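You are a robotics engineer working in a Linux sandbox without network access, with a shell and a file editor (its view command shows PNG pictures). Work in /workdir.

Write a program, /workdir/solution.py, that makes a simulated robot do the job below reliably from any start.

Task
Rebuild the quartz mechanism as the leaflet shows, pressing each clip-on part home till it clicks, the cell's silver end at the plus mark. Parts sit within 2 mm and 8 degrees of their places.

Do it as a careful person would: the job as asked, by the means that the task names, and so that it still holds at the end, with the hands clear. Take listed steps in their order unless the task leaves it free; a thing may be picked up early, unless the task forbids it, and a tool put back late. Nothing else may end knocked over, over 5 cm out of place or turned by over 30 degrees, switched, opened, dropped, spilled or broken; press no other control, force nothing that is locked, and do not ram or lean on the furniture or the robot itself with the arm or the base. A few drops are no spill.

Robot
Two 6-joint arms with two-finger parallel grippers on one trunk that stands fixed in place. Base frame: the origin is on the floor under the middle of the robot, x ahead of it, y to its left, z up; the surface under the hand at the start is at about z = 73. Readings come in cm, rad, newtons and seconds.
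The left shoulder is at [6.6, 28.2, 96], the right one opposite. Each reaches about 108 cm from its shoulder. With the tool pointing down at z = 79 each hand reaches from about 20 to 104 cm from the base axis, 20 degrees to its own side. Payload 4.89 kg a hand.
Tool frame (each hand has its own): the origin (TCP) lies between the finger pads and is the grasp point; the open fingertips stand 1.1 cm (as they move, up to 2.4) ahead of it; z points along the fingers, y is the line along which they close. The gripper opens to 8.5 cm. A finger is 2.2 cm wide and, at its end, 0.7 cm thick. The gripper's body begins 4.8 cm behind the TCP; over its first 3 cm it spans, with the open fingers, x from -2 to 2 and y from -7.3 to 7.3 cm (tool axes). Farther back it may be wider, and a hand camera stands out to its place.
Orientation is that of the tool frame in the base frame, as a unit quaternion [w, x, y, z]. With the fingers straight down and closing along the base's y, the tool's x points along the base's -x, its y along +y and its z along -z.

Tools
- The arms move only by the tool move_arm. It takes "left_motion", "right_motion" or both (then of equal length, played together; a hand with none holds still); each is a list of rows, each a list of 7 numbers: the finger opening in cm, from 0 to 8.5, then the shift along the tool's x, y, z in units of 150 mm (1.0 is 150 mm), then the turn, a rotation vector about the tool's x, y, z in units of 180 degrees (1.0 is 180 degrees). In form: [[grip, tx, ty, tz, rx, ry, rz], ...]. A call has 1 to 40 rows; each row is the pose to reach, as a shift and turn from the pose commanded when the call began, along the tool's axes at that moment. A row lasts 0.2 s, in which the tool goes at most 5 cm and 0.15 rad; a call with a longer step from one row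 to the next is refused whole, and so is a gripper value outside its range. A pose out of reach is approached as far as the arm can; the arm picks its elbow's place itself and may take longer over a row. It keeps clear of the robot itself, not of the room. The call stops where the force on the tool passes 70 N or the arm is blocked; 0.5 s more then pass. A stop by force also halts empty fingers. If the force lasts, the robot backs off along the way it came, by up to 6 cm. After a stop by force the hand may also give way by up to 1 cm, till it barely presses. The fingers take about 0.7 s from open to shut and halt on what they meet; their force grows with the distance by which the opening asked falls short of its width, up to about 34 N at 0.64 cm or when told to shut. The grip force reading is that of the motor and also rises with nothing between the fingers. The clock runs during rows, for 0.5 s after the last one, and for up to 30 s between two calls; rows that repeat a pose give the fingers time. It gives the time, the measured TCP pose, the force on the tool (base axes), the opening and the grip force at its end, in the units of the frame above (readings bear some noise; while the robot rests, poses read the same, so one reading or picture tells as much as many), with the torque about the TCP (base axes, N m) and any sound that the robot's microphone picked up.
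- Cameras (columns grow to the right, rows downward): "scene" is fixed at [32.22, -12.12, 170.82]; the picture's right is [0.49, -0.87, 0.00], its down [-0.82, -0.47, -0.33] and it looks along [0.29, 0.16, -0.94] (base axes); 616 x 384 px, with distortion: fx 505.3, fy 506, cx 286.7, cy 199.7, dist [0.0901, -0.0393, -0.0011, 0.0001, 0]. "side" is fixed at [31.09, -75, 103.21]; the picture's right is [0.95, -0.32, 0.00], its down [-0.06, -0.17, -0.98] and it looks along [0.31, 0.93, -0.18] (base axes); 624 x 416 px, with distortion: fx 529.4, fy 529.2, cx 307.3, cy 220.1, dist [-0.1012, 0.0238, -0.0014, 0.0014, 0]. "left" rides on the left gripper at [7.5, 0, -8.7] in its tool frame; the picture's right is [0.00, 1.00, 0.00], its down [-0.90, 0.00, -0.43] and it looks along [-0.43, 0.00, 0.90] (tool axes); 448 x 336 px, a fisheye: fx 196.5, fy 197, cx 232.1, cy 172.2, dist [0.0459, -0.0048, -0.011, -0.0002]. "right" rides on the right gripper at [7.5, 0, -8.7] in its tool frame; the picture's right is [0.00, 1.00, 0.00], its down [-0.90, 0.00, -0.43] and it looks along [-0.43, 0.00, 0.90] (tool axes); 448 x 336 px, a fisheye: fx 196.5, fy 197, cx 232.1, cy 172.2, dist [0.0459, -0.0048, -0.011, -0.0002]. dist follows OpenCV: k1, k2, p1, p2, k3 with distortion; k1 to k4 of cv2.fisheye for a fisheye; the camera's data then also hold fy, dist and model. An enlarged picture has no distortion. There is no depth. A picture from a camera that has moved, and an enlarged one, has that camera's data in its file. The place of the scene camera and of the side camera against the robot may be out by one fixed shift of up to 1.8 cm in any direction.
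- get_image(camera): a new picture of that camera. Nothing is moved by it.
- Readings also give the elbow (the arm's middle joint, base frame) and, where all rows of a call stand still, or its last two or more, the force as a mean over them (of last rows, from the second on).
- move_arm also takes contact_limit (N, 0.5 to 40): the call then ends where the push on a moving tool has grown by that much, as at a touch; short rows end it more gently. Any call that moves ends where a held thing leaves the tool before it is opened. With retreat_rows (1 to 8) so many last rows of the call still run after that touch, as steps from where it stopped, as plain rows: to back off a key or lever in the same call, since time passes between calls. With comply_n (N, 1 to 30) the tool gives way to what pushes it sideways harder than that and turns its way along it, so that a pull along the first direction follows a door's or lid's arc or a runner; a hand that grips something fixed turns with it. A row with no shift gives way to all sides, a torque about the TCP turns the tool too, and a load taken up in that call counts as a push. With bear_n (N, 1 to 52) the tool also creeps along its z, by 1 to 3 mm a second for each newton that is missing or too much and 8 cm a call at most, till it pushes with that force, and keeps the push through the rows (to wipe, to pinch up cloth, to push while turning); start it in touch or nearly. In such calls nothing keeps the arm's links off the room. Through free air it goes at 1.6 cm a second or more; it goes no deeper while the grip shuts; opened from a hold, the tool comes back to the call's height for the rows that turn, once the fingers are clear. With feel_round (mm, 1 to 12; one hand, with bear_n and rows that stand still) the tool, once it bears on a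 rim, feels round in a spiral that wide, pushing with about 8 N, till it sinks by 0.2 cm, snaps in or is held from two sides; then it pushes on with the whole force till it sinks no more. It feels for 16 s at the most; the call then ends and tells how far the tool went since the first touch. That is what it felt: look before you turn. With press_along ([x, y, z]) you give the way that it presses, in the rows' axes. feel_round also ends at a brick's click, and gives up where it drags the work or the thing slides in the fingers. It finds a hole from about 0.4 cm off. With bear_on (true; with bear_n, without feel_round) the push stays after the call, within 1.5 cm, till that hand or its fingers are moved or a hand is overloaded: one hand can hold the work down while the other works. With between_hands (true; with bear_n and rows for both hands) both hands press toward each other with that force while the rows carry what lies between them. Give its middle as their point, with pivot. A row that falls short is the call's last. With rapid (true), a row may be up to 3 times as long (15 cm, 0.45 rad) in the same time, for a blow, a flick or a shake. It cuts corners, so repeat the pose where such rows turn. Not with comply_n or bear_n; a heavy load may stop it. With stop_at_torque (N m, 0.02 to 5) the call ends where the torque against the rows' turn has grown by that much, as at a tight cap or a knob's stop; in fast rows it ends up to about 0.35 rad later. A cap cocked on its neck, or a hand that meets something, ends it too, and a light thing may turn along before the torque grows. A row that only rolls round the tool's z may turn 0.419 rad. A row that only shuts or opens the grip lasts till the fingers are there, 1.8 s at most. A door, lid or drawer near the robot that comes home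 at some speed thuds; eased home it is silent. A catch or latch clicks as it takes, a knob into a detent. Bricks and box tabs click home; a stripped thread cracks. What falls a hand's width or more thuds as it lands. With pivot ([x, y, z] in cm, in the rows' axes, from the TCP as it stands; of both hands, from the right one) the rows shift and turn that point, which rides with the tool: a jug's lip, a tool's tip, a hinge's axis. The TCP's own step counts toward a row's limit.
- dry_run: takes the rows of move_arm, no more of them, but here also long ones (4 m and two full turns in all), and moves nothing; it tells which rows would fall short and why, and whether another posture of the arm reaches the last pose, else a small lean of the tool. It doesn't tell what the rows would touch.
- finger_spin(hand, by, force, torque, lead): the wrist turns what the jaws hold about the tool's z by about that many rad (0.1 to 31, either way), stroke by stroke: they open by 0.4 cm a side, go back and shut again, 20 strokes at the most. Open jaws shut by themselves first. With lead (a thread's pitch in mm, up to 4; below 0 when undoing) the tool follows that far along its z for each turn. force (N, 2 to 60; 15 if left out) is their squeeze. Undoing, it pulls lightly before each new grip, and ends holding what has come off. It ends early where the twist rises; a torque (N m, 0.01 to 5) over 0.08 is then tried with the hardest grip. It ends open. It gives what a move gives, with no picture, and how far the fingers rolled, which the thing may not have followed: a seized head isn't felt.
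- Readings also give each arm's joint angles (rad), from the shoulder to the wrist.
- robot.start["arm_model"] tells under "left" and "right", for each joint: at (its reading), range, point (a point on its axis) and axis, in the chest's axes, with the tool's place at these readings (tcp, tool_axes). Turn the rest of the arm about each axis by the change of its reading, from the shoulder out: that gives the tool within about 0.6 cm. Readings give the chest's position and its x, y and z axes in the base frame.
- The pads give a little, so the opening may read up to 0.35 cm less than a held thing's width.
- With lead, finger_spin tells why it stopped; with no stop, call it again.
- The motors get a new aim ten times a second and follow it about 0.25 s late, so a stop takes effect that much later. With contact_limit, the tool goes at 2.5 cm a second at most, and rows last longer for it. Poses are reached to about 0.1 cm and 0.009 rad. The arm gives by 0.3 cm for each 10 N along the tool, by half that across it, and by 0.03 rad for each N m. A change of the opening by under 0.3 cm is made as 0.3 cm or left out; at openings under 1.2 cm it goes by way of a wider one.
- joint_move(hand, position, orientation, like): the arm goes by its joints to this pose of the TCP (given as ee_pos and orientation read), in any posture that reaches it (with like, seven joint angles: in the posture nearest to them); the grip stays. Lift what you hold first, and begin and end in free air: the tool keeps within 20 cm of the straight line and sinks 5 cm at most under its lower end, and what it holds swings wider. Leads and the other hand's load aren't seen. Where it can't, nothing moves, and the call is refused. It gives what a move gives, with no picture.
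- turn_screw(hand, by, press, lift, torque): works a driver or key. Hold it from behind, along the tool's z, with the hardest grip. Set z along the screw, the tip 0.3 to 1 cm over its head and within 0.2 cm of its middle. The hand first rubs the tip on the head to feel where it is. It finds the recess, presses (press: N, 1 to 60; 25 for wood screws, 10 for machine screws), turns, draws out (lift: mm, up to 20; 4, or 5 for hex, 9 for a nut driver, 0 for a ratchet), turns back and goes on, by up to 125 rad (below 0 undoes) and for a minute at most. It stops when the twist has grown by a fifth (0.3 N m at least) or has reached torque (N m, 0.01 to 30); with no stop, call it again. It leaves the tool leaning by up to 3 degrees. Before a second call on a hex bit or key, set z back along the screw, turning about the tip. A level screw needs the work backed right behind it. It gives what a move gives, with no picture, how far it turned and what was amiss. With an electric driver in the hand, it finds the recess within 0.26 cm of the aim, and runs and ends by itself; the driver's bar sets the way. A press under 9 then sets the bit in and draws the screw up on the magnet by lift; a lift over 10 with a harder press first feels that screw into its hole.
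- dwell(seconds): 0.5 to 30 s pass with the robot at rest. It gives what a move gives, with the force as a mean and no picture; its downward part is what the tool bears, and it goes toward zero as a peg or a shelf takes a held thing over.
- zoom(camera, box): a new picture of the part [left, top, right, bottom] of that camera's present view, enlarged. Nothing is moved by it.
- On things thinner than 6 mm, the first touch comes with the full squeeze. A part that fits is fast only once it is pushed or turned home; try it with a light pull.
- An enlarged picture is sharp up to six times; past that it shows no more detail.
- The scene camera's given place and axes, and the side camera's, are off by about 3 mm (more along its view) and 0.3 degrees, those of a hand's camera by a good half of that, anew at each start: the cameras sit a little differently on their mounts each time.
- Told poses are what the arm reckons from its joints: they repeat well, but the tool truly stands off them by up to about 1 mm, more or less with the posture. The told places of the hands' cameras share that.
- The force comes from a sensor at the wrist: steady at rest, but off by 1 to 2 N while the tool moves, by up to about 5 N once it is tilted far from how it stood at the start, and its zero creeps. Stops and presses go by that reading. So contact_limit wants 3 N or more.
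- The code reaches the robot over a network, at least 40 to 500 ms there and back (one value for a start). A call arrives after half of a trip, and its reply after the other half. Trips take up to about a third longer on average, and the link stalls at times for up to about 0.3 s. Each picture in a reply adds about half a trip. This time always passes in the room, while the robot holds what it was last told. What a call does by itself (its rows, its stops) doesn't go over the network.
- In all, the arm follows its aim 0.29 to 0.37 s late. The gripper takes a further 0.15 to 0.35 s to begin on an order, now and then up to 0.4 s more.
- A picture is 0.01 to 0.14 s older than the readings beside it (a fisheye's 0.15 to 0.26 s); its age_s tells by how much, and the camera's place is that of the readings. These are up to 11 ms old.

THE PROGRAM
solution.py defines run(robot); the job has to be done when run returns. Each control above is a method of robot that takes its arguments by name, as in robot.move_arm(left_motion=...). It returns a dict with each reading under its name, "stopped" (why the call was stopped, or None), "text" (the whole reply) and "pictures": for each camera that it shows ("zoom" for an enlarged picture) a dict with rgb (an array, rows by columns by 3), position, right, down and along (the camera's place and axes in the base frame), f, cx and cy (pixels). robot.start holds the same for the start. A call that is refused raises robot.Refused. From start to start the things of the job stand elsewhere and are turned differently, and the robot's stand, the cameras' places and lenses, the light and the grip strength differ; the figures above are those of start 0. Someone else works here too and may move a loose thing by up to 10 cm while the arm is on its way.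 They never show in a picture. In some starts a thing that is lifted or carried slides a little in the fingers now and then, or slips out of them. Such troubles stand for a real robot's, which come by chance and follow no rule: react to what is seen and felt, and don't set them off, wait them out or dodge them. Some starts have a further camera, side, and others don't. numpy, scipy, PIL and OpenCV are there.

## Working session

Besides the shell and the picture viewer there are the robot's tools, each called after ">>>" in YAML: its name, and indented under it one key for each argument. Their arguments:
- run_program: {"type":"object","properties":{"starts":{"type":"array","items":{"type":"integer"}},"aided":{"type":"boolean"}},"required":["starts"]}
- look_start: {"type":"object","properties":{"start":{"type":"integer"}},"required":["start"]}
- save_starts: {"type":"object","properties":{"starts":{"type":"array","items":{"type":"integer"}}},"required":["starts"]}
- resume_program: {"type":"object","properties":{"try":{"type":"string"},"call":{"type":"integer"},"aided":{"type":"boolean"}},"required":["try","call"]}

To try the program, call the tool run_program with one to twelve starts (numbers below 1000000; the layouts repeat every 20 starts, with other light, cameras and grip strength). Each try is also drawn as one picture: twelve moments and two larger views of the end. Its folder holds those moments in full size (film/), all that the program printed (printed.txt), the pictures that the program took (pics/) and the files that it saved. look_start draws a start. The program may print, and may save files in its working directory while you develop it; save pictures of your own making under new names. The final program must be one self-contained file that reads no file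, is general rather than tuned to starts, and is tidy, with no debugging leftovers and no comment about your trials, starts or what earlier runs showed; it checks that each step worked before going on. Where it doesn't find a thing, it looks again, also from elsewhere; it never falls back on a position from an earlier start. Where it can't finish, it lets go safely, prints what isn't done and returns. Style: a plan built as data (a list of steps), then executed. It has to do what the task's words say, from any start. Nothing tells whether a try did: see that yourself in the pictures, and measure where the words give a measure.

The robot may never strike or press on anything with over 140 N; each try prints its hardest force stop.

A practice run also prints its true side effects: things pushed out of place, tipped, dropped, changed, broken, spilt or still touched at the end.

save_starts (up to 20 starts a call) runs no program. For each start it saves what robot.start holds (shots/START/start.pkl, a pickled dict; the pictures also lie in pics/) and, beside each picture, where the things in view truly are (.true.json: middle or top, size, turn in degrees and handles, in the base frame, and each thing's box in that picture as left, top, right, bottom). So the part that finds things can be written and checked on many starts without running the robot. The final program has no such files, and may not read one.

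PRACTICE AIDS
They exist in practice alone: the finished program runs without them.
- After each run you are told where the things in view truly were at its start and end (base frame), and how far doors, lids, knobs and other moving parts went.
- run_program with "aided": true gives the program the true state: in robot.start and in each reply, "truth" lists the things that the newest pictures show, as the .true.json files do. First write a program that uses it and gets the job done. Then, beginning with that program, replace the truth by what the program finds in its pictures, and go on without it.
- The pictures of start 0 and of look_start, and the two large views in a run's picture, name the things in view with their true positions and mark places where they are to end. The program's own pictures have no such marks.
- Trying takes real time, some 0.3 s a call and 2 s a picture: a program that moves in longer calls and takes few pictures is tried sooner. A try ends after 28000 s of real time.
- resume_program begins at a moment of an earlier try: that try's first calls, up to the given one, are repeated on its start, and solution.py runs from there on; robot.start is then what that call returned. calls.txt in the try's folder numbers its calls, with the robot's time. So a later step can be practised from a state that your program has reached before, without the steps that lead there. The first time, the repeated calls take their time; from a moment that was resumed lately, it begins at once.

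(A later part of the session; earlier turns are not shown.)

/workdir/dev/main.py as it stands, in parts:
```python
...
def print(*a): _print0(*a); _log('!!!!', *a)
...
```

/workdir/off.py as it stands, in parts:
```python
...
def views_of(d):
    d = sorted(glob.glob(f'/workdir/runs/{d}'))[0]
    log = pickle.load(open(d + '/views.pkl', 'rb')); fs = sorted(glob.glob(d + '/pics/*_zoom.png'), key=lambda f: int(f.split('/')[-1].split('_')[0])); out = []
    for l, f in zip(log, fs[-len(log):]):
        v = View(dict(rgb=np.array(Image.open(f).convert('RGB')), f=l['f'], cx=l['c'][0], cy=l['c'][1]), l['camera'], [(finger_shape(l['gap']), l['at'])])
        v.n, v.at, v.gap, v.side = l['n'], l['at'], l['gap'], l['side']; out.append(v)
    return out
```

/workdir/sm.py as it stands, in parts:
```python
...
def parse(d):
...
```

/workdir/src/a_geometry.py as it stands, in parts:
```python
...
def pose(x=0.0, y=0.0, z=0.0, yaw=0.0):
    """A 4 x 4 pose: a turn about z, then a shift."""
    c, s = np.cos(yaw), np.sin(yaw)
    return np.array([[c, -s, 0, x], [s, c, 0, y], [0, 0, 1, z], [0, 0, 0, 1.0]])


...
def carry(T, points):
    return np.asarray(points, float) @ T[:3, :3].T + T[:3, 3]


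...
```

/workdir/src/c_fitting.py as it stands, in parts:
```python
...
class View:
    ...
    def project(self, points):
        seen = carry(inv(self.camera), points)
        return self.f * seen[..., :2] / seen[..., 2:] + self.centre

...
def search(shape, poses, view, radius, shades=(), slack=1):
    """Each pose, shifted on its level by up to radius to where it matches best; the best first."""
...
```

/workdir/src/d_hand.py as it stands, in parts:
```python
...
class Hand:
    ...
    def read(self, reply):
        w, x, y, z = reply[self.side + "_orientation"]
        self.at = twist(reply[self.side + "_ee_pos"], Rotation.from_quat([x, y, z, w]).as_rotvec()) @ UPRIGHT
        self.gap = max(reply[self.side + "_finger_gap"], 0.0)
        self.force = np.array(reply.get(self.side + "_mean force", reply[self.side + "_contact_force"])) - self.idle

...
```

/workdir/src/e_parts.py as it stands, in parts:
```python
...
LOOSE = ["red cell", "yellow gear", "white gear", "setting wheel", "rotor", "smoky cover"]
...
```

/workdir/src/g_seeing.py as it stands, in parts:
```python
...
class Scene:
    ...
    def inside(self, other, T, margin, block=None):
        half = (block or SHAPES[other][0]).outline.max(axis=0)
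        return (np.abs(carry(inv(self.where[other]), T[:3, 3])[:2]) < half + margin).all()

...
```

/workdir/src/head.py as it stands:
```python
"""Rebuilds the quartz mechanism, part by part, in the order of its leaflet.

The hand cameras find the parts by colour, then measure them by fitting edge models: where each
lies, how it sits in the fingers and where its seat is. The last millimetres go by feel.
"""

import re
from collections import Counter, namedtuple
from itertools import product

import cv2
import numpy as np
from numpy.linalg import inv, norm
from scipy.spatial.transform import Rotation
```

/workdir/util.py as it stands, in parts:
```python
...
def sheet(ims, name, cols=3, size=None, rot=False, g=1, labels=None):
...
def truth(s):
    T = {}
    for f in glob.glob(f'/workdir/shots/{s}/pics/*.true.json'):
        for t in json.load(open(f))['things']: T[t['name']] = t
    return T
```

```bash
cd /workdir && cat dev/main.py && cat build.py && cat util.py && cat sm.py && cat m16.py m18.py && ls runs/027_start12 runs/027_start12/pics | head -60
```

```text
# ======== development wrapper
import time as _time, pickle as _pickle, sys as _sys, traceback as _tb
from PIL import Image as _Image
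_LOG, _OUT = [], open('log.txt', 'w', buffering=1)
_print0 = print
def _log(*a): _print0(*a, file=_OUT)
def print(*a): _print0(*a); _log('!!!!', *a)
class Traced:
    def __init__(s, robot):
        s._r = robot; s.start = robot.start; s.Refused = robot.Refused; s.n = 0; s.t = 0; s.truth = None
    def __getattr__(s, name):
        f = getattr(s._r, name)
        def call(**kw):
            rep = f(**kw); s.n += 1; s.truth = rep.get('truth'); s.truth = s.truth.get('things') if isinstance(s.truth, dict) else s.truth
            if name == 'move_arm':
                side = 'left' if 'left_motion' in kw else 'right'; s.t = rep['clock']
                rows = kw.get(side + '_motion'); opt = ' '.join(f'{k[:3]}{v}' for k, v in kw.items() if 'motion' not in k)
                extra = [l[:l.find(';')] if l.startswith('stopped') else l for l in rep['text'].splitlines() if not l.startswith(('left', 'right', 'clock', 'chest')) and l.strip()]
                _log(f" c{s.n} t{rep['clock']:.0f} {side[0]} n{len(rows)} g{rows[-1][0]:.2f} {opt} -> {rep[side+'_ee_pos']} gap {rep[side+'_finger_gap']} F {rep.get(side+'_mean force', rep[side+'_contact_force'])}", ' | '.join(extra)[:260])
            elif 'heard' in rep['text'].lower(): _log(' c%d' % s.n, name, 'HEARD', rep['text'][-200:])
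            return rep
        return call
_fit0, _count = fit, [0]
def _overlay(v, items, shades=(), scale=2):
    im = cv2.resize((255 * (v.rgb / 255.) ** 0.7).astype(np.uint8), None, fx=scale, fy=scale, interpolation=cv2.INTER_CUBIC)
    for k, (shape, T) in enumerate(items):
        E = v.outline(shape, T, shades, 3)
        if not len(E): continue
        uv = np.round((v.trace(E, T)[0] + .5) * scale - .5).astype(int); im[uv[:, 1], uv[:, 0]] = im[uv[:, 1], uv[:, 0] + 1] = (0, 255, 0)
    return im[::-1, ::-1]
def _name(shape):
    return 'housing' if shape is HOUSING else next((k for k, v in SHAPES.items() if v is shape), 'other')
_FITS = []
def fit(shape, T, views, play, shades=(), **kw):
    out = _fit0(shape, T, views, play, shades, **kw); _count[0] += 1
    F = kw.get('frame', T); d = untwist(inv(F) @ out.pose @ inv(T) @ F); dp = F[:3, :3].T @ (out.pose[:3, 3] - T[:3, 3])
    if 'likeness' in _sys._getframe(1).f_code.co_qualname: return out
    _log(f"   fit{_count[0]} {_name(shape)} {_sys._getframe(1).f_code.co_qualname.split('.')[1]} pic{[getattr(v,'n','?') for v in views]} sup {out.support:.2f} at {out.pose[:3,3].round(3)} yaw {np.degrees(yaw_of(out.pose)):.1f} d {dp.round(2)} r {np.degrees(d[3:]).round(1)}")
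    _FITS.append((_count[0], shape if _name(shape) == 'other' else _name(shape), out.pose, [v.n for v in views], [(_name(s), P) for s, P in shades if _name(s) != 'other']))
    return out
_look0 = Hand.look
def _look(self, *a, **k):
    v = _look0(self, *a, **k); v.n = self.robot.n
    _LOG.append(dict(n=v.n, side=self.side, at=self.at, gap=self.gap, camera=v.camera, f=v.f, c=v.centre, row=v.finger_row))
    return v
Hand.look = _look
_find0 = TablePlan.find
def _find(self, mark, count=1):
    fs = _find0(self, mark, count); f = fs[0]; _log('   find', next((k for k, v in MARKS.items() if v is mark), 'board'), round(f.support, 2), f.pose[:3, 3].round(1), round(np.degrees(yaw_of(f.pose)))); return fs
_lik0 = Scene.likeliest
def _lik(self, name, plan):
    f = _lik0(self, name, plan); _log('   LIKELIEST', name, round(f.support, 2), None if f.pose is None else f.pose[:3, 3].round(1)); return f
Scene.likeliest = _lik
_hc0 = hole_contrast
def hole_contrast(v, T):
    c = _hc0(v, T); _log('   HOLE', round(c, 2)); return c
TablePlan.find = _find
_held0 = Scene.measure_held
def _held(self, name, hand, held, view):
    f = _held0(self, name, hand, held, view); out = f.pose; _log('   HELD', name, out[:3, 3].round(3), 'change', (out - held)[:3, 3].round(3), 'tilt', np.degrees(np.arcsin(out[:2, 2])).round(1), 'sup', round(f.support, 2), 'pic', view.n)
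    for t in hand.robot.truth or []:
        if t['name'] == name: _log('   TRUE', t['centre'], t['tilt'], 'inhand', carry(inv(hand.at), t['centre']).round(2), 'seen', carry(out, (0, 0, t['size'][2] / 2)).round(2))
    return f
Scene.measure_held = _held
_seated0 = Workshop.seated_hand
def _seated(self, name, housing):
    out = _seated0(self, name, housing); _log('   HOME', out[:3, 3].round(3)); return out
Workshop.seated_hand = _seated
def _state(shop):
    return dict(n=shop.hands[0].robot.n, scene=shop.scene.__dict__, hands=[{k: v for k, v in h.__dict__.items() if k != 'robot'} for h in shop.hands], hand=shop.hands.index(shop.hand) if shop.hand else None,
                rest={k: v for k, v in shop.__dict__.items() if k not in ('hands', 'scene', 'hand', 'backing')})
def _save():
    _pickle.dump(_LOG, open('views.pkl', 'wb'))
    _pickle.dump([(i, s if isinstance(s, str) else 'other', P, n, sh) for i, s, P, n, sh in _FITS], open('fits.pkl', 'wb'))
def _wrap(action):
    f = getattr(Workshop, action)
    def g(self, subject=None):
        if _sys._getframe(1).f_code.co_name == 'attempt':
            r = self.hands[0].robot; _log(f'== {action} {subject} c{r.n} t{r.t:.0f}')
            if action == 'take': _pickle.dump(_state(self), open(f'ck{r.n}.pkl', 'wb')); _save()
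        return f(self, subject)
    setattr(Workshop, action, g)
for _a in {s.action for s in make_plan()} | {'recover', 'put_back'}: _wrap(_a)
np.set_printoptions(suppress=True)
_run0, _init0, _plan0 = run, Workshop.__init__, make_plan
def run(robot):
    global make_plan
    robot = Traced(robot)
    if RESUME:
        st = _pickle.load(open(RESUME, 'rb')); robot.n = st['n']
        def init(self, robot):
            self.hands = [Hand.__new__(Hand) for _ in range(2)]; self.scene = Scene(); self.scene.__dict__.update(st['scene']); self.__dict__.update(st['rest']); self.backing = None
            for h, d in zip(self.hands, st['hands']): h.__dict__.update(d); h.robot = robot
            self.hand = None if st['hand'] is None else self.hands[st['hand']]
        Workshop.__init__ = init
        make_plan = lambda: [s for s in _plan0()[3:] if s.subject not in st['scene']['placed']]
    try: _run0(robot)
    except Exception: _log(_tb.format_exc()); raise
    finally: _save(); _print0('sim time', robot.t, 'cpu', round(_time.process_time()))
RESUME = None
"""build.py [dev files...]: solution.py from src (+ dev wrappers)"""
import sys, glob
parts=['src/head.py']+sorted(glob.glob('src/?_*.py'))+['dev/%s.py'%a for a in sys.argv[1:]]
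text=open(parts[0]).read()+''.join('\n\n'+open(p).read() for p in parts[1:])
compile(text,'solution.py','exec'); open('solution.py','w').write(text); print(len(text.splitlines()),'lines')
import glob, json, numpy as np, cv2
from PIL import Image
def load(f):
    c = json.load(open(f[:-4] + '.json'))
    c = {k: (np.array(v) if isinstance(v, list) else v) for k, v in c.items()}
    c['rgb'] = np.array(Image.open(f).convert('RGB')); c['file'] = f
    return c
def pics(run, pat='zoom'):
    return [load(f) for f in sorted(glob.glob(f'/workdir/runs/{run}*/pics/*{pat}.png'))]
def gam(im, g=0.6):
    return (255 * (im / 255.) ** g).astype(np.uint8)
def sheet(ims, name, cols=3, size=None, rot=False, g=1, labels=None):
    out = []
    size = size or (ims[0].shape[1], ims[0].shape[0])
    if np.isscalar(size): size = (size, size)
    for i, im in enumerate(ims):
        if im.dtype != np.uint8: im = np.clip(im, 0, 255).astype(np.uint8)
        if im.ndim == 2: im = np.dstack([im] * 3)
        if rot: im = im[::-1, ::-1]
        im = cv2.resize(gam(im, g), size, interpolation=cv2.INTER_CUBIC if size[0] > im.shape[1] else cv2.INTER_AREA).copy()
        cv2.putText(im, str(labels[i] if labels else i), (4, 16), 0, 0.55, (0, 255, 255), 2)
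        out.append(im)
    while len(out) % cols: out.append(np.zeros_like(out[0]))
    Image.fromarray(np.vstack([np.hstack(out[i:i + cols]) for i in range(0, len(out), cols)])).save(f'/workdir/v/{name}.png')
def truth(s):
    T = {}
    for f in glob.glob(f'/workdir/shots/{s}/pics/*.true.json'):
        for t in json.load(open(f))['things']: T[t['name']] = t
    return T
"""sm.py RUN [-v]: per-part summary of logs"""
import sys,glob,re,numpy as np
def parse(d):
    parts=[];cur=None;act=None
    for l in open(d+'/log.txt'):
        m=re.match(r'== (\w+) (.*) c(\d+) t(\d+)',l)
        if m:
            act=m[1]
            if act=='take': cur=dict(name=m[2],c=int(m[3]),t=int(m[4]),probes=0,sight=[],held=[],hous=[],snap=None,notes=[],hole=[],seat=None,arm='?',last=None,true=[]); parts.append(cur)
            continue
        if cur is None: continue
        if l.startswith('!!!!'): cur['notes'].append(l[5:].strip().split('): ')[-1][:60])
        m=re.match(r'\s+fit(\d+) (.*?) (measure\w*|is_seated) pic\[.*?\] sup (\S+) at \[(.*?)\] yaw (\S+) d \[(.*?)\]',l)
        if m:
            sup=float(m[4]); k=m[3]
            if k in('measure','measure_in_slot'): cur['sight'].append(sup)
            elif k=='measure_housing': cur['hous'].append(sup)
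            elif k=='is_seated': cur['seat']=sup
        m=re.match(r'\s+HOLE (\S+)',l)
        if m: cur['hole'].append(float(m[1]))
        m=re.match(r'\s+HELD .*change \[(.*?)\] tilt \[(.*?)\] sup (\S+) pic (\d+)',l)
        if m: cur['held'].append((np.array(m[1].split(),float),np.array(m[2].split(),float),float(m[3]),int(m[4]),act))
        m=re.match(r' c(\d+) t(\d+) (\w) n(\d+) .*F \[(.*?)\](.*)',l)
        if m:
            F=float(m[5].split(',')[2]); cur['t1']=int(m[2])
            if act=='insert': cur['arm']=m[3]; cur['probes']+=m[4]=='7'
            if 'heard' in m[6]:
                cur['snap']=f"{act[-4:]}{max(F,cur['last'] or 0):.0f}" if 'snap' in m[6] else cur['snap']
                if 'heard: snap' not in m[6]: cur['notes'].append(f'c{m[1]} '+m[6][m[6].index('heard'):].strip()[:40])
            if 'stopped' in m[6] and 'as was asked' not in m[6]: cur['notes'].append(f'c{m[1]} '+m[6][m[6].index('stopped'):].strip()[8:70])
            cur['last']=F
    return parts
if __name__=='__main__':
  full='-v' in sys.argv
  for d in sorted(glob.glob(f'/workdir/runs/{sys.argv[1]}*'),key=lambda d:int(d.split('start')[1])):
    P=parse(d); out=[]
    for p in P:
        H=p['held']; ch=[np.abs(h[0]).max() for h in H]; s=max(p['sight'],default=0)
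        odd=p['notes'] or p['probes']>2 or max(ch[1:],default=0)>.09 or max(ch[:1],default=0)>.16 or (p['sight'] and s<.5) or (H and H[0][2]<.45) or min(p['hous'],default=1)<.55 or (p['seat'] or 0)<.45 or (p['hole'] and abs(p['hole'][0]-p['hole'][1])<.12) or (p['snap'] or '').startswith('home')
        if full or odd: out.append(f"  c{p['c']} {p['name'][:8]} {p['arm']} see{s:.2f}{p['hole'] or ''} held[{' '.join(f'{h[4][0]}{h[3]}:{h[2]:.2f}~{c:.2f}' for h,c in zip(H,ch))}] H{p['hous']} pr{p['probes']} {p['snap'] or ''} seat{p['seat']} {' | '.join(p['notes'])}")
    print(d.split('/')[-1],'probes',''.join(str(min(p['probes'],9)) for p in P)); print('\n'.join(out)) if out else 0
from off import *
import sys,time
def survey_views(run):
    d=sorted(glob.glob(f'/workdir/runs/{run}'))[0]
    V=views_of(run); 
    for v in V: v.finger_row=v.project(carry(v.at,(1.2,0,-tip_depth(v.gap)-.1)))[1]
    if run.startswith('024'): return [v for i,v in enumerate(V[2:]) if i%5<4]
    k=next(i for i,v in enumerate(V) if v.gap>8); return V[k:k+16]
if __name__=='__main__':
  for s in range(20):
    T=truth(s); h=T.get('housing') or next(t for n,t in T.items() if 'hous' in n or 'base' in n)
    H=pose(*h['centre'][:2],0,np.radians(h['yaw']))
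    print(s,np.round(h['centre'][:2]),round(h['yaw']),' '.join(f"{n[:5]}{np.round(T[n]['centre'][:2]).astype(int).tolist()}" for n in LOOSE if n in T))
  print(T.keys())
from m16 import *
for run in sys.argv[1:]:
    s=int(run.split('start')[1])%20; V=survey_views(run); T=truth(s); plan=TablePlan(V); sc=Scene(); line=[]
    l0=Scene.likeliest
    def lk(self,name,plan):
        c=sorted([(sc_*plan.likeness(SHAPES[name],P),P) for P,sc_ in plan.find(MARKS[name],4) if sc_>.2]+[(0,np.eye(4))]*2,key=lambda a:-a[0])
        line.append(f'{name[:4]} {c[0][0]:.2f} e{norm(c[0][1][:2,3]-T[name]["centre"][:2]):.1f} / {c[1][0]:.2f}{c[1][1][:2,3].round().astype(int).tolist() if c[1][0]>.15 else ""}')
        return Fit(c[0][1],c[0][0])
    t0=time.time(); Scene.likeliest=lk; m=sc.read_plan(plan); Scene.likeliest=l0
    print(run,f'{time.time()-t0:.0f}s',m,' | '.join(line),flush=True)
runs/027_start12:
calls.txt
ck144.pkl
ck146.pkl
ck271.pkl
ck28.pkl
ck51.pkl
ck63.pkl
film
film.png
fits.pkl
log.txt
pics
printed.txt
solution.py
views.pkl

runs/027_start12/pics:
000_left.json
000_left.png
000_right.json
000_right.png
000_scene.json
000_scene.png
000_side.json
000_side.png
002_zoom.json
002_zoom.png
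005_zoom.json
005_zoom.png
007_zoom.json
007_zoom.png
008_zoom.json
008_zoom.png
009_zoom.json
009_zoom.png
010_zoom.json
010_zoom.png
013_zoom.json
013_zoom.png
014_zoom.json
014_zoom.png
015_zoom.json
015_zoom.png
016_zoom.json
016_zoom.png
021_zoom.json
021_zoom.png
022_zoom.json
022_zoom.png
023_zoom.json
023_zoom.png
024_zoom.json
024_zoom.png
026_zoom.json
026_zoom.png
028_zoom.json
028_zoom.png
029_zoom.json
029_zoom.png
```

View /workdir/start0/pics/000_scene.png

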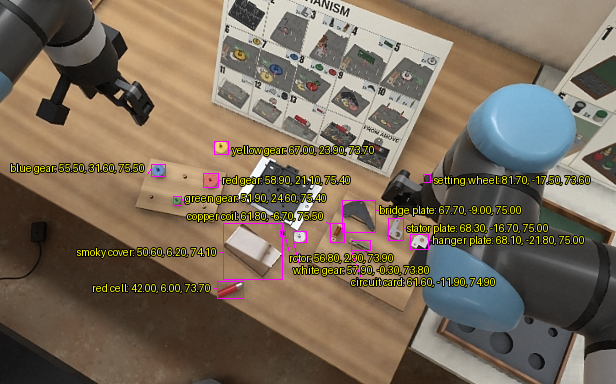

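```bash
cd /workdir && grep -n -B6 -A3 "left the tool" runs/02[6789]*/log.txt runs/030*/log.txt | cut -c1-230 | grep -v "fit[0-9]" | head -120
```

```text
runs/027_start11/log.txt-325- c181 t285 l n3 g1.56  -> [41.23, 24.73, 79.07] gap 1.59 F [-0.18, -0.33, -0.22] 
runs/027_start11/log.txt-326- c182 t286 l n3 g1.56 con4.0 -> [41.28, 24.67, 77.8] gap 1.59 F [-0.3, 0.1, 0.0] 
runs/027_start11/log.txt-327- c183 t288 l n2 g0.00  -> [41.27, 24.67, 77.8] gap 0.56 F [-0.22, 0.12, 0.07] 
runs/027_start11/log.txt-328- c184 t289 l n3 g0.00  -> [41.28, 24.68, 80.29] gap 0.56 F [-0.7, 0.0, -0.3] 
runs/027_start11/log.txt-329-== examine green gear c184 t289
runs/027_start11/log.txt-330-   HOME [53.688 -0.161 78.377]
runs/027_start11/log.txt:331: c185 t292 l n12 g0.00  -> [42.77, -1.18, 83.36] gap 0.0 F [-0.16, -1.06, -0.16] stopped in row 11 (left hand): the held thing left the tool
runs/027_start11/log.txt-332-!!!! examine (green gear): the left arm was stopped on its way
runs/027_start11/log.txt-333-== recover green gear c185 t292
runs/027_start11/log.txt-334- c186 t294 l n2 g0.65  -> [42.79, -1.15, 83.37] gap 0.6 F [-0.31, 0.34, 0.13] 
--
runs/027_start12/log.txt-84- c57 t110 l n3 g1.56  -> [59.95, 38.27, 78.24] gap 1.55 F [-0.63, 0.23, -0.18] 
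runs/027_start12/log.txt-85- c58 t112 l n3 g1.56 con4.0 -> [59.97, 38.31, 76.91] gap 1.55 F [-0.4, 0.8, -0.3] 
runs/027_start12/log.txt-86- c59 t114 l n2 g0.00  -> [59.97, 38.31, 76.91] gap 0.55 F [-0.52, 0.56, -0.14] 
runs/027_start12/log.txt-87- c60 t115 l n3 g0.00  -> [59.94, 38.31, 79.39] gap 0.55 F [-0.6, 0.2, -0.8] 
runs/027_start12/log.txt-88-== examine rotor c60 t115
runs/027_start12/log.txt-89-   HOME [61.532  5.463 78.382]
runs/027_start12/log.txt:90: c61 t118 l n11 g0.00  -> [62.84, 21.64, 83.39] gap 0.0 F [-0.7, 0.7, -0.4] stopped in row 6 (left hand): the held thing left the tool
runs/027_start12/log.txt-91-!!!! examine (rotor): the left arm was stopped on its way
runs/027_start12/log.txt-92-== recover rotor c61 t118
runs/027_start12/log.txt-93- c62 t120 l n2 g0.65  -> [62.83, 21.64, 83.38] gap 0.6 F [-0.55, 0.81, -0.33] 
--
runs/027_start17/log.txt-338- c202 t294 l n3 g1.56  -> [46.47, 14.59, 79.24] gap 1.51 F [0.59, 0.13, -0.08] 
runs/027_start17/log.txt-339- c203 t295 l n3 g1.56 con4.0 -> [46.45, 14.67, 78.0] gap 1.51 F [0.0, -0.1, 0.0] 
runs/027_start17/log.txt-340- c204 t296 l n2 g0.00  -> [46.42, 14.64, 78.01] gap 0.53 F [-0.09, -0.02, -0.28] 
runs/027_start17/log.txt-341- c205 t298 l n3 g0.00  -> [46.48, 14.65, 80.48] gap 0.53 F [0.6, 0.1, 0.0] 
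runs/027_start17/log.txt-342-== examine blue gear c205 t298
runs/027_start17/log.txt-343-   HOME [52.657 -8.225 78.392]
runs/027_start17/log.txt:344: c206 t300 l n10 g0.00  -> [50.01, 8.02, 83.44] gap 0.0 F [0.5, 0.0, 0.1] stopped in row 5 (left hand): the held thing left the tool
runs/027_start17/log.txt-345-!!!! examine (blue gear): the left arm was stopped on its way
runs/027_start17/log.txt-346-== recover blue gear c206 t300
runs/027_start17/log.txt-347- c207 t301 l n2 g0.65  -> [50.01, 8.0, 83.46] gap 0.6 F [0.07, 0.25, -0.31] 
--
runs/027_start17/log.txt-421- c261 t379 r n3 g1.56  -> [40.99, 9.07, 79.04] gap 1.51 F [0.1, 0.15, -0.64] 
runs/027_start17/log.txt-422- c262 t380 r n3 g1.56 con4.0 -> [41.03, 9.06, 77.79] gap 1.51 F [0.2, 0.0, -0.3] 
runs/027_start17/log.txt-423- c263 t382 r n2 g0.00  -> [41.03, 9.06, 77.8] gap 0.55 F [0.05, -0.03, -0.18] 
runs/027_start17/log.txt-424- c264 t383 r n3 g0.00  -> [41.01, 9.06, 80.28] gap 0.55 F [0.0, 0.1, -0.9] 
runs/027_start17/log.txt-425-== examine green gear c264 t383
runs/027_start17/log.txt-426-   HOME [ 53.558 -10.118  78.366]
runs/027_start17/log.txt:427: c265 t385 r n18 g0.00  -> [41.49, 4.24, 83.39] gap 0.0 F [0.1, 0.1, -0.6] stopped in row 5 (right hand): the held thing left the tool
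runs/027_start17/log.txt-428-!!!! examine (green gear): the right arm was stopped on its way
runs/027_start17/log.txt-429-== recover green gear c265 t385
runs/027_start17/log.txt-430- c266 t386 r n2 g0.65  -> [41.48, 4.24, 83.39] gap 0.6 F [0.02, 0.3, -0.59] 
--
runs/030_start11/log.txt-520-   HELD red cell [ 0.014  0.013 -2.845] change [ 0.001  0.013 -0.008] tilt [0.2 0. ] sup 0.71 pic 296
runs/030_start11/log.txt-521-   TRUE [44.3, 9.6, 81.3] 14 inhand [-0.11  0.02 -2.09] seen [ 0.02  0.01 -2.14]
runs/030_start11/log.txt-522-== put_back red cell c296 t512
runs/030_start11/log.txt:523: c297 t515 l n12 g0.00  -> [34.7, -18.95, 83.2] gap 0.0 F [-0.5, -0.1, 0.5] stopped in row 11 (left hand): the held thing left the tool
runs/030_start11/log.txt-524-!!!! put_back red cell the left arm was stopped on its way
runs/030_start11/log.txt-525-== recover red cell c297 t515
runs/030_start11/log.txt-526- c298 t516 l n2 g0.65  -> [34.7, -18.95, 83.22] gap 0.6 F [-0.27, 0.2, 0.31] 
```

```bash
cd /workdir && cat off.py show.py crop.py brief.py && cat runs/027_start12/printed.txt | tail -30 && python3 -c "
from util import *
T=truth(12)
for k,v in T.items(): print(k,{a:b for a,b in v.items() if a not in('name','box')})
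"
```

```text
"""offline helpers: exec src, load logged views"""
import glob, pickle, numpy as np
from util import *
exec(open('/workdir/src/head.py').read() + ''.join('\n' + open(p).read() for p in sorted(glob.glob('/workdir/src/?_*.py'))))
np.set_printoptions(suppress=True, precision=3, linewidth=170)
def views_of(d):
    d = sorted(glob.glob(f'/workdir/runs/{d}'))[0]
    log = pickle.load(open(d + '/views.pkl', 'rb')); fs = sorted(glob.glob(d + '/pics/*_zoom.png'), key=lambda f: int(f.split('/')[-1].split('_')[0])); out = []
    for l, f in zip(log, fs[-len(log):]):
        v = View(dict(rgb=np.array(Image.open(f).convert('RGB')), f=l['f'], cx=l['c'][0], cy=l['c'][1]), l['camera'], [(finger_shape(l['gap']), l['at'])])
        v.n, v.at, v.gap, v.side = l['n'], l['at'], l['gap'], l['side']; out.append(v)
    return out
"""show.py RUN fit ids -> v/a.png overlays"""
import sys
from off import *
def fits_of(run):
    d=sorted(glob.glob(f'/workdir/runs/{run}*'))[0]; V={v.n:v for v in views_of(d.split('/')[-1])}
    sh=lambda n: HOUSING if n=='housing' else SHAPES.get(n)
    return {i:(n,sh(n),P,[V[k] for k in ns],[(sh(a),b) for a,b in shades]) for i,n,P,ns,shades in pickle.load(open(d+'/fits.pkl','rb'))},V
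def overlay(v,shape,T,shades=(),scale=2):
    im=cv2.resize((255*(v.rgb/255.)**0.7).astype(np.uint8),None,fx=scale,fy=scale,interpolation=cv2.INTER_CUBIC)
    E=v.outline(shape,T,shades,4) if shape else []
    if len(E):
        uv=np.round((v.trace(E,T)[0]+.5)*scale-.5).astype(int)
        for a in (0,1):
            for b in (0,1): im[uv[:,1]+a,uv[:,0]+b]=(0,255,0)
    return im[::-1,::-1]
if __name__=='__main__':
    ims=[];lab=[];run=None
    for a in sys.argv[1:]:
        if '_' in a: F,V=fits_of(a); run=a; continue
        if a[0]=='p': ims.append(overlay(V[int(a[1:])],None,None))
        else: n,s,P,vs,shades=F[int(a)]; ims.append(overlay(vs[-1],s,P,shades))
        lab.append(run[9:]+':'+a)
    n=len(ims); cols=n if n<=3 else 2 if n==4 else 3 if n<=9 else 4
    sheet(ims,'a',cols,{1:896,2:700,3:520,4:400}[cols],labels=lab)
"""crop.py RUN_start fit ids: enlarged overlays"""
import sys
from show import *
ims=[];lab=[]
for a in sys.argv[1:]:
    if '_' in a: F,V=fits_of(a); run=a; continue
    n,s,P,vs,shades=F[int(a)]; v=vs[-1]; E=v.outline(s,P,shades,4); px=v.trace(E,P)[0]
    c=((px.min(0)+px.max(0))/2).astype(int); h=int(max(60,(px.max(0)-px.min(0)).max()*.65)); k=520/(2*h)
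    im=np.pad((255*(v.rgb/255.)**.7).astype(np.uint8),((h,h),(h,h),(0,0)))[c[1]:c[1]+2*h,c[0]:c[0]+2*h]
    im=cv2.resize(im,(520,520),interpolation=cv2.INTER_CUBIC)
    for p in (px-c+h+.5)*k-.5: cv2.circle(im,tuple(np.round(p).astype(int)),1,(0,255,0),-1)
    ims.append(im[::-1,::-1]); lab.append(run[9:]+':'+a)
sheet(ims,'a',min(3,len(ims)),520,labels=lab)
import sys,glob,re
d=sorted(glob.glob(f'/workdir/runs/{sys.argv[1]}*'))[0]
a,b=(int(sys.argv[2]),int(sys.argv[3])) if len(sys.argv)>3 else (0,10**9)
n=0
for l in open(d+'/log.txt'):
    m=re.match(r' c(\d+)',l)
    if m: n=int(m[1])
    if not a<=n<=b: continue
    if m and len(sys.argv)<=3 and not re.search(r'\] \w',l.split(' F ')[-1].replace('stopped in row','')): continue
    print(l.rstrip()[:230].replace('the force on the tool changed by as much as was asked','touch'))
examine (rotor): the left arm was stopped on its way
take (rotor): the rotor is not to be found
take (rotor): the left arm was stopped on its way
take (rotor): not found: rotor
take (rotor): not found: rotor
Not fitted: rotor, copper coil, circuit card, white gear, yellow gear, blue gear, green gear, red gear, bridge plate, silver contact, gold contact, smoky cover, hanger plate, setting wheel, red cell
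sim time 548.7 cpu 114
stator plate {'centre': [68.0, -21.5, 75.0], 'size': [2.4, 3.8, 0.2], 'yaw': -83.0, 'tilt': 0, 'foot_top_z': [74.9, 75.1]}
copper coil {'centre': [60.4, -12.2, 75.5], 'size': [1.0, 3.8, 1.2], 'yaw': -83.0, 'tilt': 0, 'foot_top_z': [74.9, 76.1]}
rotor {'centre': [59.9, 38.3, 73.9], 'size': [0.9, 0.9, 1.9], 'yaw': 68.0, 'tilt': 0, 'foot_top_z': [73.0, 74.9]}
white gear {'centre': [46.0, 13.7, 73.8], 'size': [2.3, 2.3, 1.6], 'yaw': 24.0, 'tilt': 0, 'foot_top_z': [73.0, 74.6]}
yellow gear {'centre': [55.3, 35.5, 73.7], 'size': [2.7, 2.7, 1.4], 'yaw': -117.0, 'tilt': 0, 'foot_top_z': [73.0, 74.4]}
blue gear {'centre': [62.0, 24.9, 75.5], 'size': [2.5, 2.5, 1.1], 'yaw': -97.0, 'tilt': 0, 'foot_top_z': [74.9, 76.0]}
red gear {'centre': [60.8, 13.9, 75.4], 'size': [2.9, 2.9, 0.9], 'yaw': -97.0, 'tilt': 0, 'foot_top_z': [74.9, 75.8]}
green gear {'centre': [55.8, 20.1, 75.4], 'size': [1.5, 1.5, 0.9], 'yaw': -97.0, 'tilt': 0, 'foot_top_z': [74.9, 75.8]}
circuit card {'centre': [60.8, -17.4, 74.9], 'size': [3.8, 0.5, 1.9], 'yaw': -83.0, 'tilt': 5, 'foot_top_z': [74.0, 75.9]}
bridge plate {'centre': [66.6, -13.9, 75.0], 'size': [7.6, 4.7, 0.3], 'yaw': -83.0, 'tilt': 0, 'foot_top_z': [74.9, 75.2]}
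gold contact {'centre': [61.7, -23.0, 74.9], 'size': [0.2, 1.2, 1.8], 'yaw': -83.0, 'tilt': 5, 'foot_top_z': [74.0, 75.8]}
silver contact {'centre': [62.2, -27.2, 74.9], 'size': [0.2, 1.2, 1.8], 'yaw': -83.0, 'tilt': 5, 'foot_top_z': [74.0, 75.8]}
smoky cover {'centre': [45.1, -14.2, 74.1], 'size': [10.1, 5.9, 2.2], 'yaw': 64.0, 'tilt': 0, 'foot_top_z': [73.0, 75.2]}
setting wheel {'centre': [79.8, -21.3, 73.6], 'size': [1.5, 1.5, 1.2], 'yaw': 111.0, 'tilt': 0, 'foot_top_z': [73.0, 74.1]}
hanger plate {'centre': [68.2, -26.6, 75.0], 'size': [3.0, 3.0, 0.2], 'yaw': -83.0, 'tilt': 0, 'foot_top_z': [74.9, 75.0]}
red cell {'centre': [53.8, -11.2, 74.7], 'size': [5.0, 1.4, 1.4], 'yaw': -119.0, 'tilt': 0, 'foot_top_z': [74.0, 75.4]}
```

```bash
cd /workdir && cat > m30.py <<'E'
from m16 import *
import re
for s in range(20):
    T=truth(s)
    run=next((r for r in (f'027_start{s}',f'026_start{s}',f'025_start{s}') if glob.glob('runs/'+r)),None)
    L=open(f'runs/{run}/log.txt').read()
    m=re.search(r'find leaflet (\S+) \[(.*?)\] (\S+)',L); x,y,z=map(float,m[2].split()); P=pose(x,y,73,np.radians(float(m[3])))
    print(s,(x,y,m[3]),' '.join(f"{n[:5]}{np.round(carry(inv(P),T[n]['centre'])[:2]).astype(int).tolist()}" for n in LOOSE if n in T and carry(inv(P),T[n]['centre'])[1]>-12), '| minx', min(T[n]['centre'][0] for n in LOOSE if n in T), 'y', min(t['centre'][1] for t in T.values()), max(t['centre'][1] for t in T.values()))
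print([k for k in T])
E
python3 m30.py
```

```text
0 (76.5, 10.2, '-86') yello[-14, -9] setti[28, 3] | minx 42.0 y -21.8 31.6
1 (69.5, 1.3, '-102')  | minx 34.6 y -26.9 37.5
2 (70.2, 4.8, '-100') setti[15, -8] | minx 33.8 y -26.5 29.5
3 (81.8, 5.2, '-84') yello[-23, -11] white[2, -7] | minx 44.5 y -27.5 28.8
4 (73.3, 10.5, '-80') white[-11, -7] rotor[-1, -11] | minx 31.7 y -22.3 39.4
5 (85.5, 6.2, '-90') rotor[-17, -7] | minx 58.6 y -22.0 38.7
6 (79.0, -2.2, '-88') yello[-21, -8] setti[15, -5] rotor[-3, -5] | minx 46.6 y -23.0 40.5
7 (90.2, 6.0, '-98') yello[-6, -8] | minx 55.0 y -30.4 34.1
8 (78.0, 18.5, '-92') setti[23, -3] | minx 43.5 y -22.6 33.9
9 (73.0, 19.3, '-100') yello[-3, -8] rotor[4, -9] | minx 39.3 y -16.1 37.3
10 (84.0, -7.3, '-92') yello[-21, -8] rotor[2, -5] | minx 51.9 y -31.8 25.0
11 (71.7, 0.8, '-102') white[-5, -10] | minx 34.8 y -26.1 37.9
12 (78.8, 14.3, '-98') setti[35, 6] | minx 45.1 y -27.2 38.3
13 (85.0, 17.3, '-80')  | minx 49.9 y -22.2 40.2
14 (77.3, 18.8, '-90') yello[-5, -8] rotor[-15, -11] | minx 40.7 y -18.3 39.5
15 (72.2, -3.7, '-88')  | minx 36.3 y -31.9 28.8
16 (92.2, 6.8, '-86') setti[29, -6] | minx 53.0 y -23.3 31.2
17 (66.0, -17.7, '-82') white[-32, 0] setti[2, -5] | minx 32.8 y -35.6 21.5
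18 (87.3, 11.7, '-80') yello[-5, -7] setti[28, -9] rotor[15, -8] | minx 54.4 y -27.9 33.3
19 (77.5, -0.7, '-80') white[-40, -6] | minx 37.6 y -22.1 37.7
['stator plate', 'copper coil', 'rotor', 'white gear', 'yellow gear', 'blue gear', 'red gear', 'green gear', 'circuit card', 'bridge plate', 'gold contact', 'silver contact', 'smoky cover', 'setting wheel', 'hanger plate', 'red cell']
```

View /workdir/start0/pics/000_side.png

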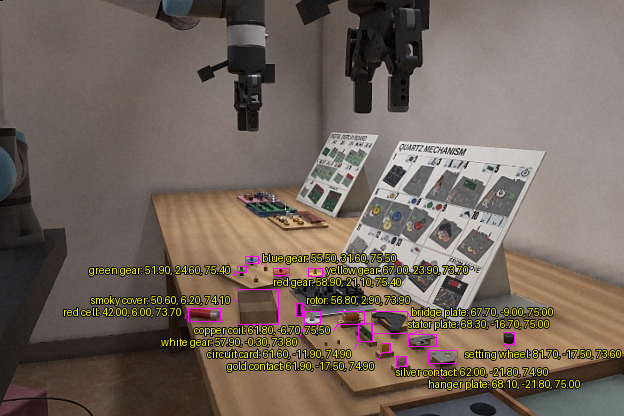

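```bash
cd /workdir && cat > m31.py <<'E'
from sm import *
from collections import defaultdict
S=defaultdict(list);Hs=defaultdict(list);Z=defaultdict(list)
for pat in sys.argv[1:]:
  for d in sorted(glob.glob(f'runs/{pat}*')):
    for p in parse(d):
        if p['sight']: S[p['name']].append(max(p['sight']))
        if p['held']: Hs[p['name']].append(p['held'][0][2])
        if p['seat']: Z[p['name']].append(p['seat'])
for k in S: print(f'{k:14}', 'see',np.round(np.percentile(S[k],[0,10,50,100]),2),'held',np.round(np.percentile(Hs[k] or [0],[0,10,50,100]),2),'seat',np.round(np.percentile(Z[k] or [0],[0,10,50,100]),2))
E
python3 m31.py 027; python3 -c "
from util import *
for s in range(20):
    T=truth(s); print(s,[ (n[:5],T[n]['foot_top_z'][0],T[n]['tilt']) for n in ['smoky cover','rotor','white gear','yellow gear','setting wheel','red cell'] if n in T and (T[n]['foot_top_z'][0]>73.05 or T[n]['tilt'])], T['smoky cover']['foot_top_z'] if 'smoky cover' in T else None)
"; grep -n "white gear\|LIKELIEST smoky" runs/027_start15/log.txt | cut -c1-170 | head -20; grep -n "smoky\|HOLE" runs/030_start11/log.txt | cut -c1-170 | head -20
```

```text
stator plate   see [0.77 0.82 0.86 0.94] held [0.72 0.78 0.83 0.9 ] seat [0.8  0.8  0.84 0.88]
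rotor          see [0.32 0.39 0.82 0.88] held [0.44 0.48 0.61 0.77] seat [0.73 0.74 0.77 0.86]
copper coil    see [0.65 0.67 0.7  0.78] held [0.52 0.53 0.63 0.7 ] seat [0.56 0.58 0.71 0.74]
circuit card   see [0.9  0.94 0.96 0.97] held [0.69 0.83 0.97 0.98] seat [0.96 0.97 0.99 1.  ]
white gear     see [0.06 0.36 0.87 0.96] held [0.52 0.55 0.66 0.8 ] seat [0.89 0.89 0.92 0.94]
yellow gear    see [0.91 0.93 0.96 0.97] held [0.55 0.56 0.66 0.84] seat [0.89 0.9  0.92 0.95]
blue gear      see [0.82 0.85 0.88 0.93] held [0.56 0.57 0.6  0.8 ] seat [0.88 0.89 0.92 0.93]
green gear     see [0.83 0.85 0.88 0.96] held [0.62 0.65 0.68 0.74] seat [0.88 0.89 0.91 0.95]
red gear       see [0.81 0.84 0.86 0.92] held [0.48 0.52 0.54 0.82] seat [0.91 0.92 0.94 0.95]
bridge plate   see [0.88 0.89 0.92 0.96] held [0.73 0.77 0.85 0.96] seat [0.83 0.84 0.88 0.93]
silver contact see [0.71 0.72 0.86 0.93] held [0.65 0.67 0.78 0.94] seat [0.7  0.7  0.76 0.82]
gold contact   see [0.74 0.76 0.84 0.86] held [0.63 0.65 0.76 0.92] seat [0.78 0.78 0.81 0.87]
smoky cover    see [0.7  0.72 0.82 0.88] held [0.69 0.71 0.85 0.88] seat [0.89 0.89 0.92 0.94]
hanger plate   see [0.77 0.79 0.83 0.88] held [0.65 0.67 0.81 0.92] seat [0.6  0.6  0.66 0.72]
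setting wheel  see [0.64 0.64 0.74 0.8 ] held [0.62 0.62 0.66 0.71] seat [0.65 0.66 0.69 0.73]
red cell       see [0.8  0.82 0.88 0.93] held [0.68 0.69 0.72 0.77] seat [0.76 0.77 0.79 0.92]
0 [] [73.0, 75.2]
1 [] [73.0, 75.2]
2 [] [73.0, 75.2]
3 [('red c', 73.0, 13)] [73.0, 75.2]
4 [] [73.0, 75.2]
5 [('yello', 74.0, 0), ('red c', 74.0, 0)] [73.0, 75.2]
6 [] [73.0, 75.2]
7 [] [73.0, 75.2]
8 [('red c', 74.0, 0)] [73.0, 75.2]
9 [('setti', 74.0, 0)] [73.0, 75.2]
10 [] [73.0, 75.2]
11 [] [73.0, 75.2]
12 [('red c', 74.0, 0)] [73.0, 75.2]
13 [('red c', 72.7, 45)] [73.0, 75.2]
14 [] [73.0, 75.2]
15 [('white', 74.9, 1), ('red c', 74.0, 0)] [73.0, 75.2]
16 [] [73.0, 75.2]
17 [] [73.0, 75.2]
18 [] [73.0, 75.2]
19 [('red c', 73.8, 15)] [73.0, 75.2]
25:   find white gear 0.95 [36.3  4.5 75. ] 0
26:   LIKELIEST white gear 0.64 [36.3  4.5 75. ]
32:   LIKELIEST smoky cover 0.46 [39.7  9.  74. ]
198:== take white gear c113 t195
200:   fit86 white gear measure pic[115] sup 0.32 at [35.839  4.3   76.065] yaw -2.7 d [0.   0.01 0.01] r [-0.  -0.  -2.7]
201:   fit87 white gear measure pic[115] sup 0.24 at [35.799  4.211 76.046] yaw 6.3 d [ 0.01 -0.02 -0.  ] r [-0.  -0.   0.9]
202:   fit88 white gear measure pic[115] sup 0.29 at [35.836  4.286 76.06 ] yaw 7.0 d [0.02 0.03 0.01] r [-0.  -0.  -0.2]
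204:   fit89 white gear measure pic[117] sup 0.38 at [35.914  4.327 76.062] yaw -2.2 d [-0.    0.01  0.01] r [-0.  -0.  -2.2]
205:   fit90 white gear measure pic[117] sup 0.42 at [35.91   4.331 76.066] yaw 2.8 d [0.02 0.01 0.02] r [-0. -0.  1.]
206:   fit91 white gear measure pic[117] sup 0.33 at [35.856  4.283 76.047] yaw 6.8 d [ 0.    0.02 -0.  ] r [-0.   0.   1.4]
212:!!!! take (white gear): the fingers missed the white gear
213:== recover white gear c122 t212
216:== take white gear c124 t216
218:   fit92 white gear measure pic[126] sup 0.18 at [36.717  5.1   72.999] yaw 9.2 d [ 0.01  0.01 -0.  ] r [ 0. -0.  1.]
219:   fit93 white gear measure pic[126] sup 0.18 at [36.716  5.099 72.999] yaw 9.3 d [-0.    0.02 -0.  ] r [ 0.  -0.  -0.7]
220:   fit94 white gear measure pic[126] sup 0.19 at [36.697  5.083 73.002] yaw 1.4 d [-0.02 -0.01  0.  ] r [-0.   0.  -1.4]
222:   fit95 white gear measure pic[128] sup 0.32 at [36.744  5.076 73.   ] yaw 4.7 d [ 0.03 -0.   -0.  ] r [ 0.  -0.   0.1]
223:   fit96 white gear measure pic[128] sup 0.33 at [36.744  5.074 72.999] yaw 4.8 d [ 0.03 -0.   -0.  ] r [ 0.  -0.  -1.6]
224:   fit97 white gear measure pic[128] sup 0.33 at [36.744  5.076 72.999] yaw 4.7 d [ 0.02  0.02 -0.  ] r [ 0.  -0.   1.9]
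238:   find white gear 0.98 [36.3  4.5 75. ] 0
31:   find smoky cover 0.71 [63.8 29.7 74. ] 78
32:   LIKELIEST smoky cover 0.22 [64.7 31.5 73. ]
429:== take smoky cover c242 t415
432:   fit161 smoky cover measure pic[245] sup 0.46 at [64.464 30.764 72.965] yaw 73.7 d [-0.02 -0.   -0.04] r [ 0.  -0.   1.7]
433:   fit162 smoky cover measure pic[245] sup 0.47 at [64.424 30.624 72.965] yaw 73.7 d [ 0.06 -0.04 -0.03] r [ 0.  -0.  -2.3]
434:   fit163 smoky cover measure pic[245] sup 0.12 at [64.348 30.775 72.997] yaw 71.3 d [-0.01 -0.07 -0.  ] r [0.  0.  3.3]
435:   HOLE 0.03
436:   HOLE 0.02
443:== examine smoky cover c251 t431
447:   fit164 smoky cover measure_held pic[254] sup 0.36 at [39.125 -1.293 80.34 ] yaw -90.0 d [-0.03  0.01 -0.01] r [0.  0.2 0. ]
448:   fit165 smoky cover measure_held pic[254] sup 0.58 at [39.1   -0.931 79.471] yaw -90.0 d [-0.16 -0.38 -0.37] r [-0.   3.2 -0.1]
449:   fit166 smoky cover measure_held pic[254] sup 0.74 at [39.211 -0.775 80.029] yaw -90.0 d [ 0.06 -0.02 -0.06] r [ 0.   0.2 -0. ]
450:   HELD smoky cover [ 0.525 -0.08  -3.371] change [ 0.491 -0.08  -0.316] tilt [ 0.4 -0. ] sup 0.74 pic 254
452:== put_back smoky cover c254 t438
529:== take smoky cover c299 t518
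531:   fit183 smoky cover measure pic[301] sup 0.86 at [64.444 30.226 72.992] yaw 73.7 d [ 0.06 -0.01 -0.01] r [ 0. -0. -0.]
532:   fit184 smoky cover measure pic[301] sup 0.36 at [64.524 30.199 72.985] yaw 74.9 d [-0.04  0.03 -0.02] r [ 0.   0.  -2.9]
533:   fit185 smoky cover measure pic[301] sup 0.87 at [64.441 30.224 72.998] yaw 73.7 d [-0.04 -0.04 -0.  ] r [ 0. -0.  4.]
534:   HOLE 0.03
535:   HOLE 0.38
```

```bash
cd /workdir && for r in "027_start11 331" "027_start17 344" "027_start17 427" "027_start12 90"; do set -- $r; echo "--- $r"; tail -n +$2 runs/$1/log.txt | grep -E "LIKELIEST (green|blue|rotor)|(green gear|blue gear|rotor) measure pic" | head -7 | cut -c1-150; done; cat dev/t7.py; sed -n 523,530p runs/030_start11/log.txt | cut -c1-200;  grep -n "red cell" runs/030_start11/log.txt | tail -3 | cut -c1-200; cat runs/029_start17/log.txt | cut -c1-200 | head -40
```

```text
--- 027_start11 331
   fit119 green gear measure pic[189] sup 0.10 at [41.181 24.594 74.   ] yaw -53.5 d [-0.02 -0.01  0.  ] r [0.  0.  0.8]
   fit120 green gear measure pic[189] sup 0.12 at [41.199 24.588 74.   ] yaw -57.1 d [0.01 0.01 0.  ] r [ 0.   0.  -0.1]
   fit121 green gear measure pic[189] sup 0.10 at [41.147 24.6   74.   ] yaw -49.0 d [0.01 0.01 0.  ] r [ 0.   0.  -0.3]
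   fit122 green gear measure pic[191] sup 0.12 at [41.269 24.814 73.999] yaw -48.6 d [-0.04 -0.04 -0.  ] r [-0.  -0.   0.1]
   fit123 green gear measure pic[191] sup 0.10 at [40.773 24.874 74.86 ] yaw -57.0 d [0.01 0.02 0.  ] r [-0. -0.  0.]
   fit124 green gear measure pic[191] sup 0.12 at [40.781 24.875 74.86 ] yaw -46.0 d [0.02 0.   0.  ] r [-0. -0. -0.]
   LIKELIEST green gear 0.43 [42.3  2.5 73. ]
--- 027_start17 344
   fit151 blue gear measure pic[210] sup 0.19 at [47.099 13.346 73.999] yaw -81.3 d [ 0.01 -0.01 -0.  ] r [0.  0.  0.4]
   fit152 blue gear measure pic[210] sup 0.17 at [47.059 13.528 74.861] yaw -78.2 d [0.02 0.01 0.  ] r [-0.   0.   0.1]
   fit153 blue gear measure pic[210] sup 0.16 at [47.019 13.548 74.86 ] yaw -86.6 d [ 0.02 -0.    0.  ] r [-0.   0.  -1.5]
   fit154 blue gear measure pic[212] sup 0.33 at [46.984 13.393 74.861] yaw -86.6 d [0.05 0.03 0.  ] r [-0.   0.  -1.5]
   fit155 blue gear measure pic[212] sup 0.32 at [46.999 13.385 74.861] yaw -78.1 d [ 0.03 -0.02  0.  ] r [-0.   0.   0.2]
   fit156 blue gear measure pic[212] sup 0.26 at [47.122 13.298 73.999] yaw -84.1 d [ 0.03 -0.02 -0.  ] r [-0.   0.   0.9]
   LIKELIEST blue gear 0.51 [47.3 13.2 74. ]
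--- 027_start17 427
   fit192 green gear measure pic[269] sup 0.14 at [40.989  8.938 74.   ] yaw -71.3 d [ 0.  0. -0.] r [-0.  -0.   2.1]
   fit193 green gear measure pic[269] sup 0.13 at [40.993  8.94  74.   ] yaw -75.8 d [-0.01 -0.02  0.  ] r [-0.  -0.   0.3]
   fit194 green gear measure pic[269] sup 0.12 at [40.643  8.658 74.86 ] yaw -76.4 d [ 0.  0. -0.] r [-0.   0.  -0.2]
   fit195 green gear measure pic[271] sup 0.16 at [41.025  8.919 73.999] yaw -78.1 d [ 0.   -0.03 -0.  ] r [-0.  -0.   0.8]
   fit196 green gear measure pic[271] sup 0.17 at [41.023  8.919 73.999] yaw -75.5 d [-0.    0.01 -0.  ] r [0.  0.  0.7]
   fit197 green gear measure pic[271] sup 0.16 at [41.003  8.903 74.   ] yaw -74.6 d [0.   0.01 0.  ] r [-0.   0.  -1.3]
   LIKELIEST green gear 0.47 [41.2  7.5 74. ]
--- 027_start12 90
   fit56 rotor measure pic[65] sup 0.00 at [59.125 37.443 73.   ] yaw -0.0 d [-0.  0. -0.] r [-0. -0.  0.]
   fit57 rotor measure pic[67] sup 0.00 at [59.054 37.413 73.   ] yaw -0.0 d [0. 0. 0.] r [ 0.  0. -0.]
   LIKELIEST rotor 0.37 [58.  29.7 73. ]
   fit95 rotor measure pic[92] sup 0.27 at [58.004 29.71  72.999] yaw 0.0 d [-0.  0. -0.] r [-0. -0.  0.]
   fit96 rotor measure pic[94] sup 0.30 at [58.    29.733 73.   ] yaw -0.0 d [-0.01  0.02 -0.  ] r [ 0.  0. -0.]
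   LIKELIEST rotor 0.26 [58.  29.7 73. ]
   fit133 rotor measure pic[119] sup 0.27 at [57.995 29.678 72.999] yaw 0.0 d [-0.01  0.01 -0.  ] r [-0. -0.  0.]

def run(robot):
    h = Hand.__new__(Hand); h.robot, h.side, h.sign, h.idle, h.clicked, h.grip, h.pivot = robot, 'left', 1, np.zeros(3), False, 0, np.array([6.6, 28.2]); h.read(robot.start); h.aim = h.at
    def log(tag): print(tag, h.at[:3,3].round(2), h.gap)
    log('start')
    for k in range(4):
        h.send([h.aim]*10); log('still')
    h.send(h.line(h.aim, pose(z=3) @ h.aim, .5)); log('up')
    for k in range(6):
        s = h.send(h.line(h.aim, pose(1, -2) @ h.aim, .5)); log('slow %s' % s)
        if s: return
    for k in (1, -1, 1, -1):
        s = h.send(h.line(h.aim, pose(0, 12*k) @ h.aim, 4.5)); log('fast %s' % s)
        if s: return
 c297 t515 l n12 g0.00  -> [34.7, -18.95, 83.2] gap 0.0 F [-0.5, -0.1, 0.5] stopped in row 11 (left hand): the held thing left the tool
!!!! put_back red cell the left arm was stopped on its way
== recover red cell c297 t515
 c298 t516 l n2 g0.65  -> [34.7, -18.95, 83.22] gap 0.6 F [-0.27, 0.2, 0.31] 
 c299 t518 l n4 g0.65  -> [34.7, -18.96, 84.18] gap 0.6 F [0.1, -0.1, 0.3] 
== put_back red cell c299 t518
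== take smoky cover c299 t518
 c300 t522 l n17 g8.50  -> [64.43, 30.63, 80.61] gap 8.48 F [-0.07, 0.06, 0.47] 
524:!!!! put_back red cell the left arm was stopped on its way
525:== recover red cell c297 t515
528:== put_back red cell c299 t518cat: runs/029_start17/log.txt: No such file or directory
```

```bash
cd /workdir && cat > m32.py <<'E'
from off import *
V={v.n:v for v in views_of('027_start12')}
ims=[V[92].rgb]
def best(V,p,lo,hi):
    c=[v for n,v in V.items() if lo<=n<=hi and v.gap>8 and v.inside(v.project(np.array(p)),30)]
    v=min(c,key=lambda v:norm(v.project(np.array(p))-v.size/2)); return v
ims.append(best(V,(58,29.7,73.3),68,90).rgb)
V={v.n:v for v in views_of('027_start17')}
ims.append(best(V,(52,-15,74.5),272,295).rgb)
ims.append(best(V,(41.2,7.5,74.5),272,295).rgb)
sheet(ims,'a',2,640,rot=True,g=.8)
E
python3 m32.py
```

```text
(no output)
```

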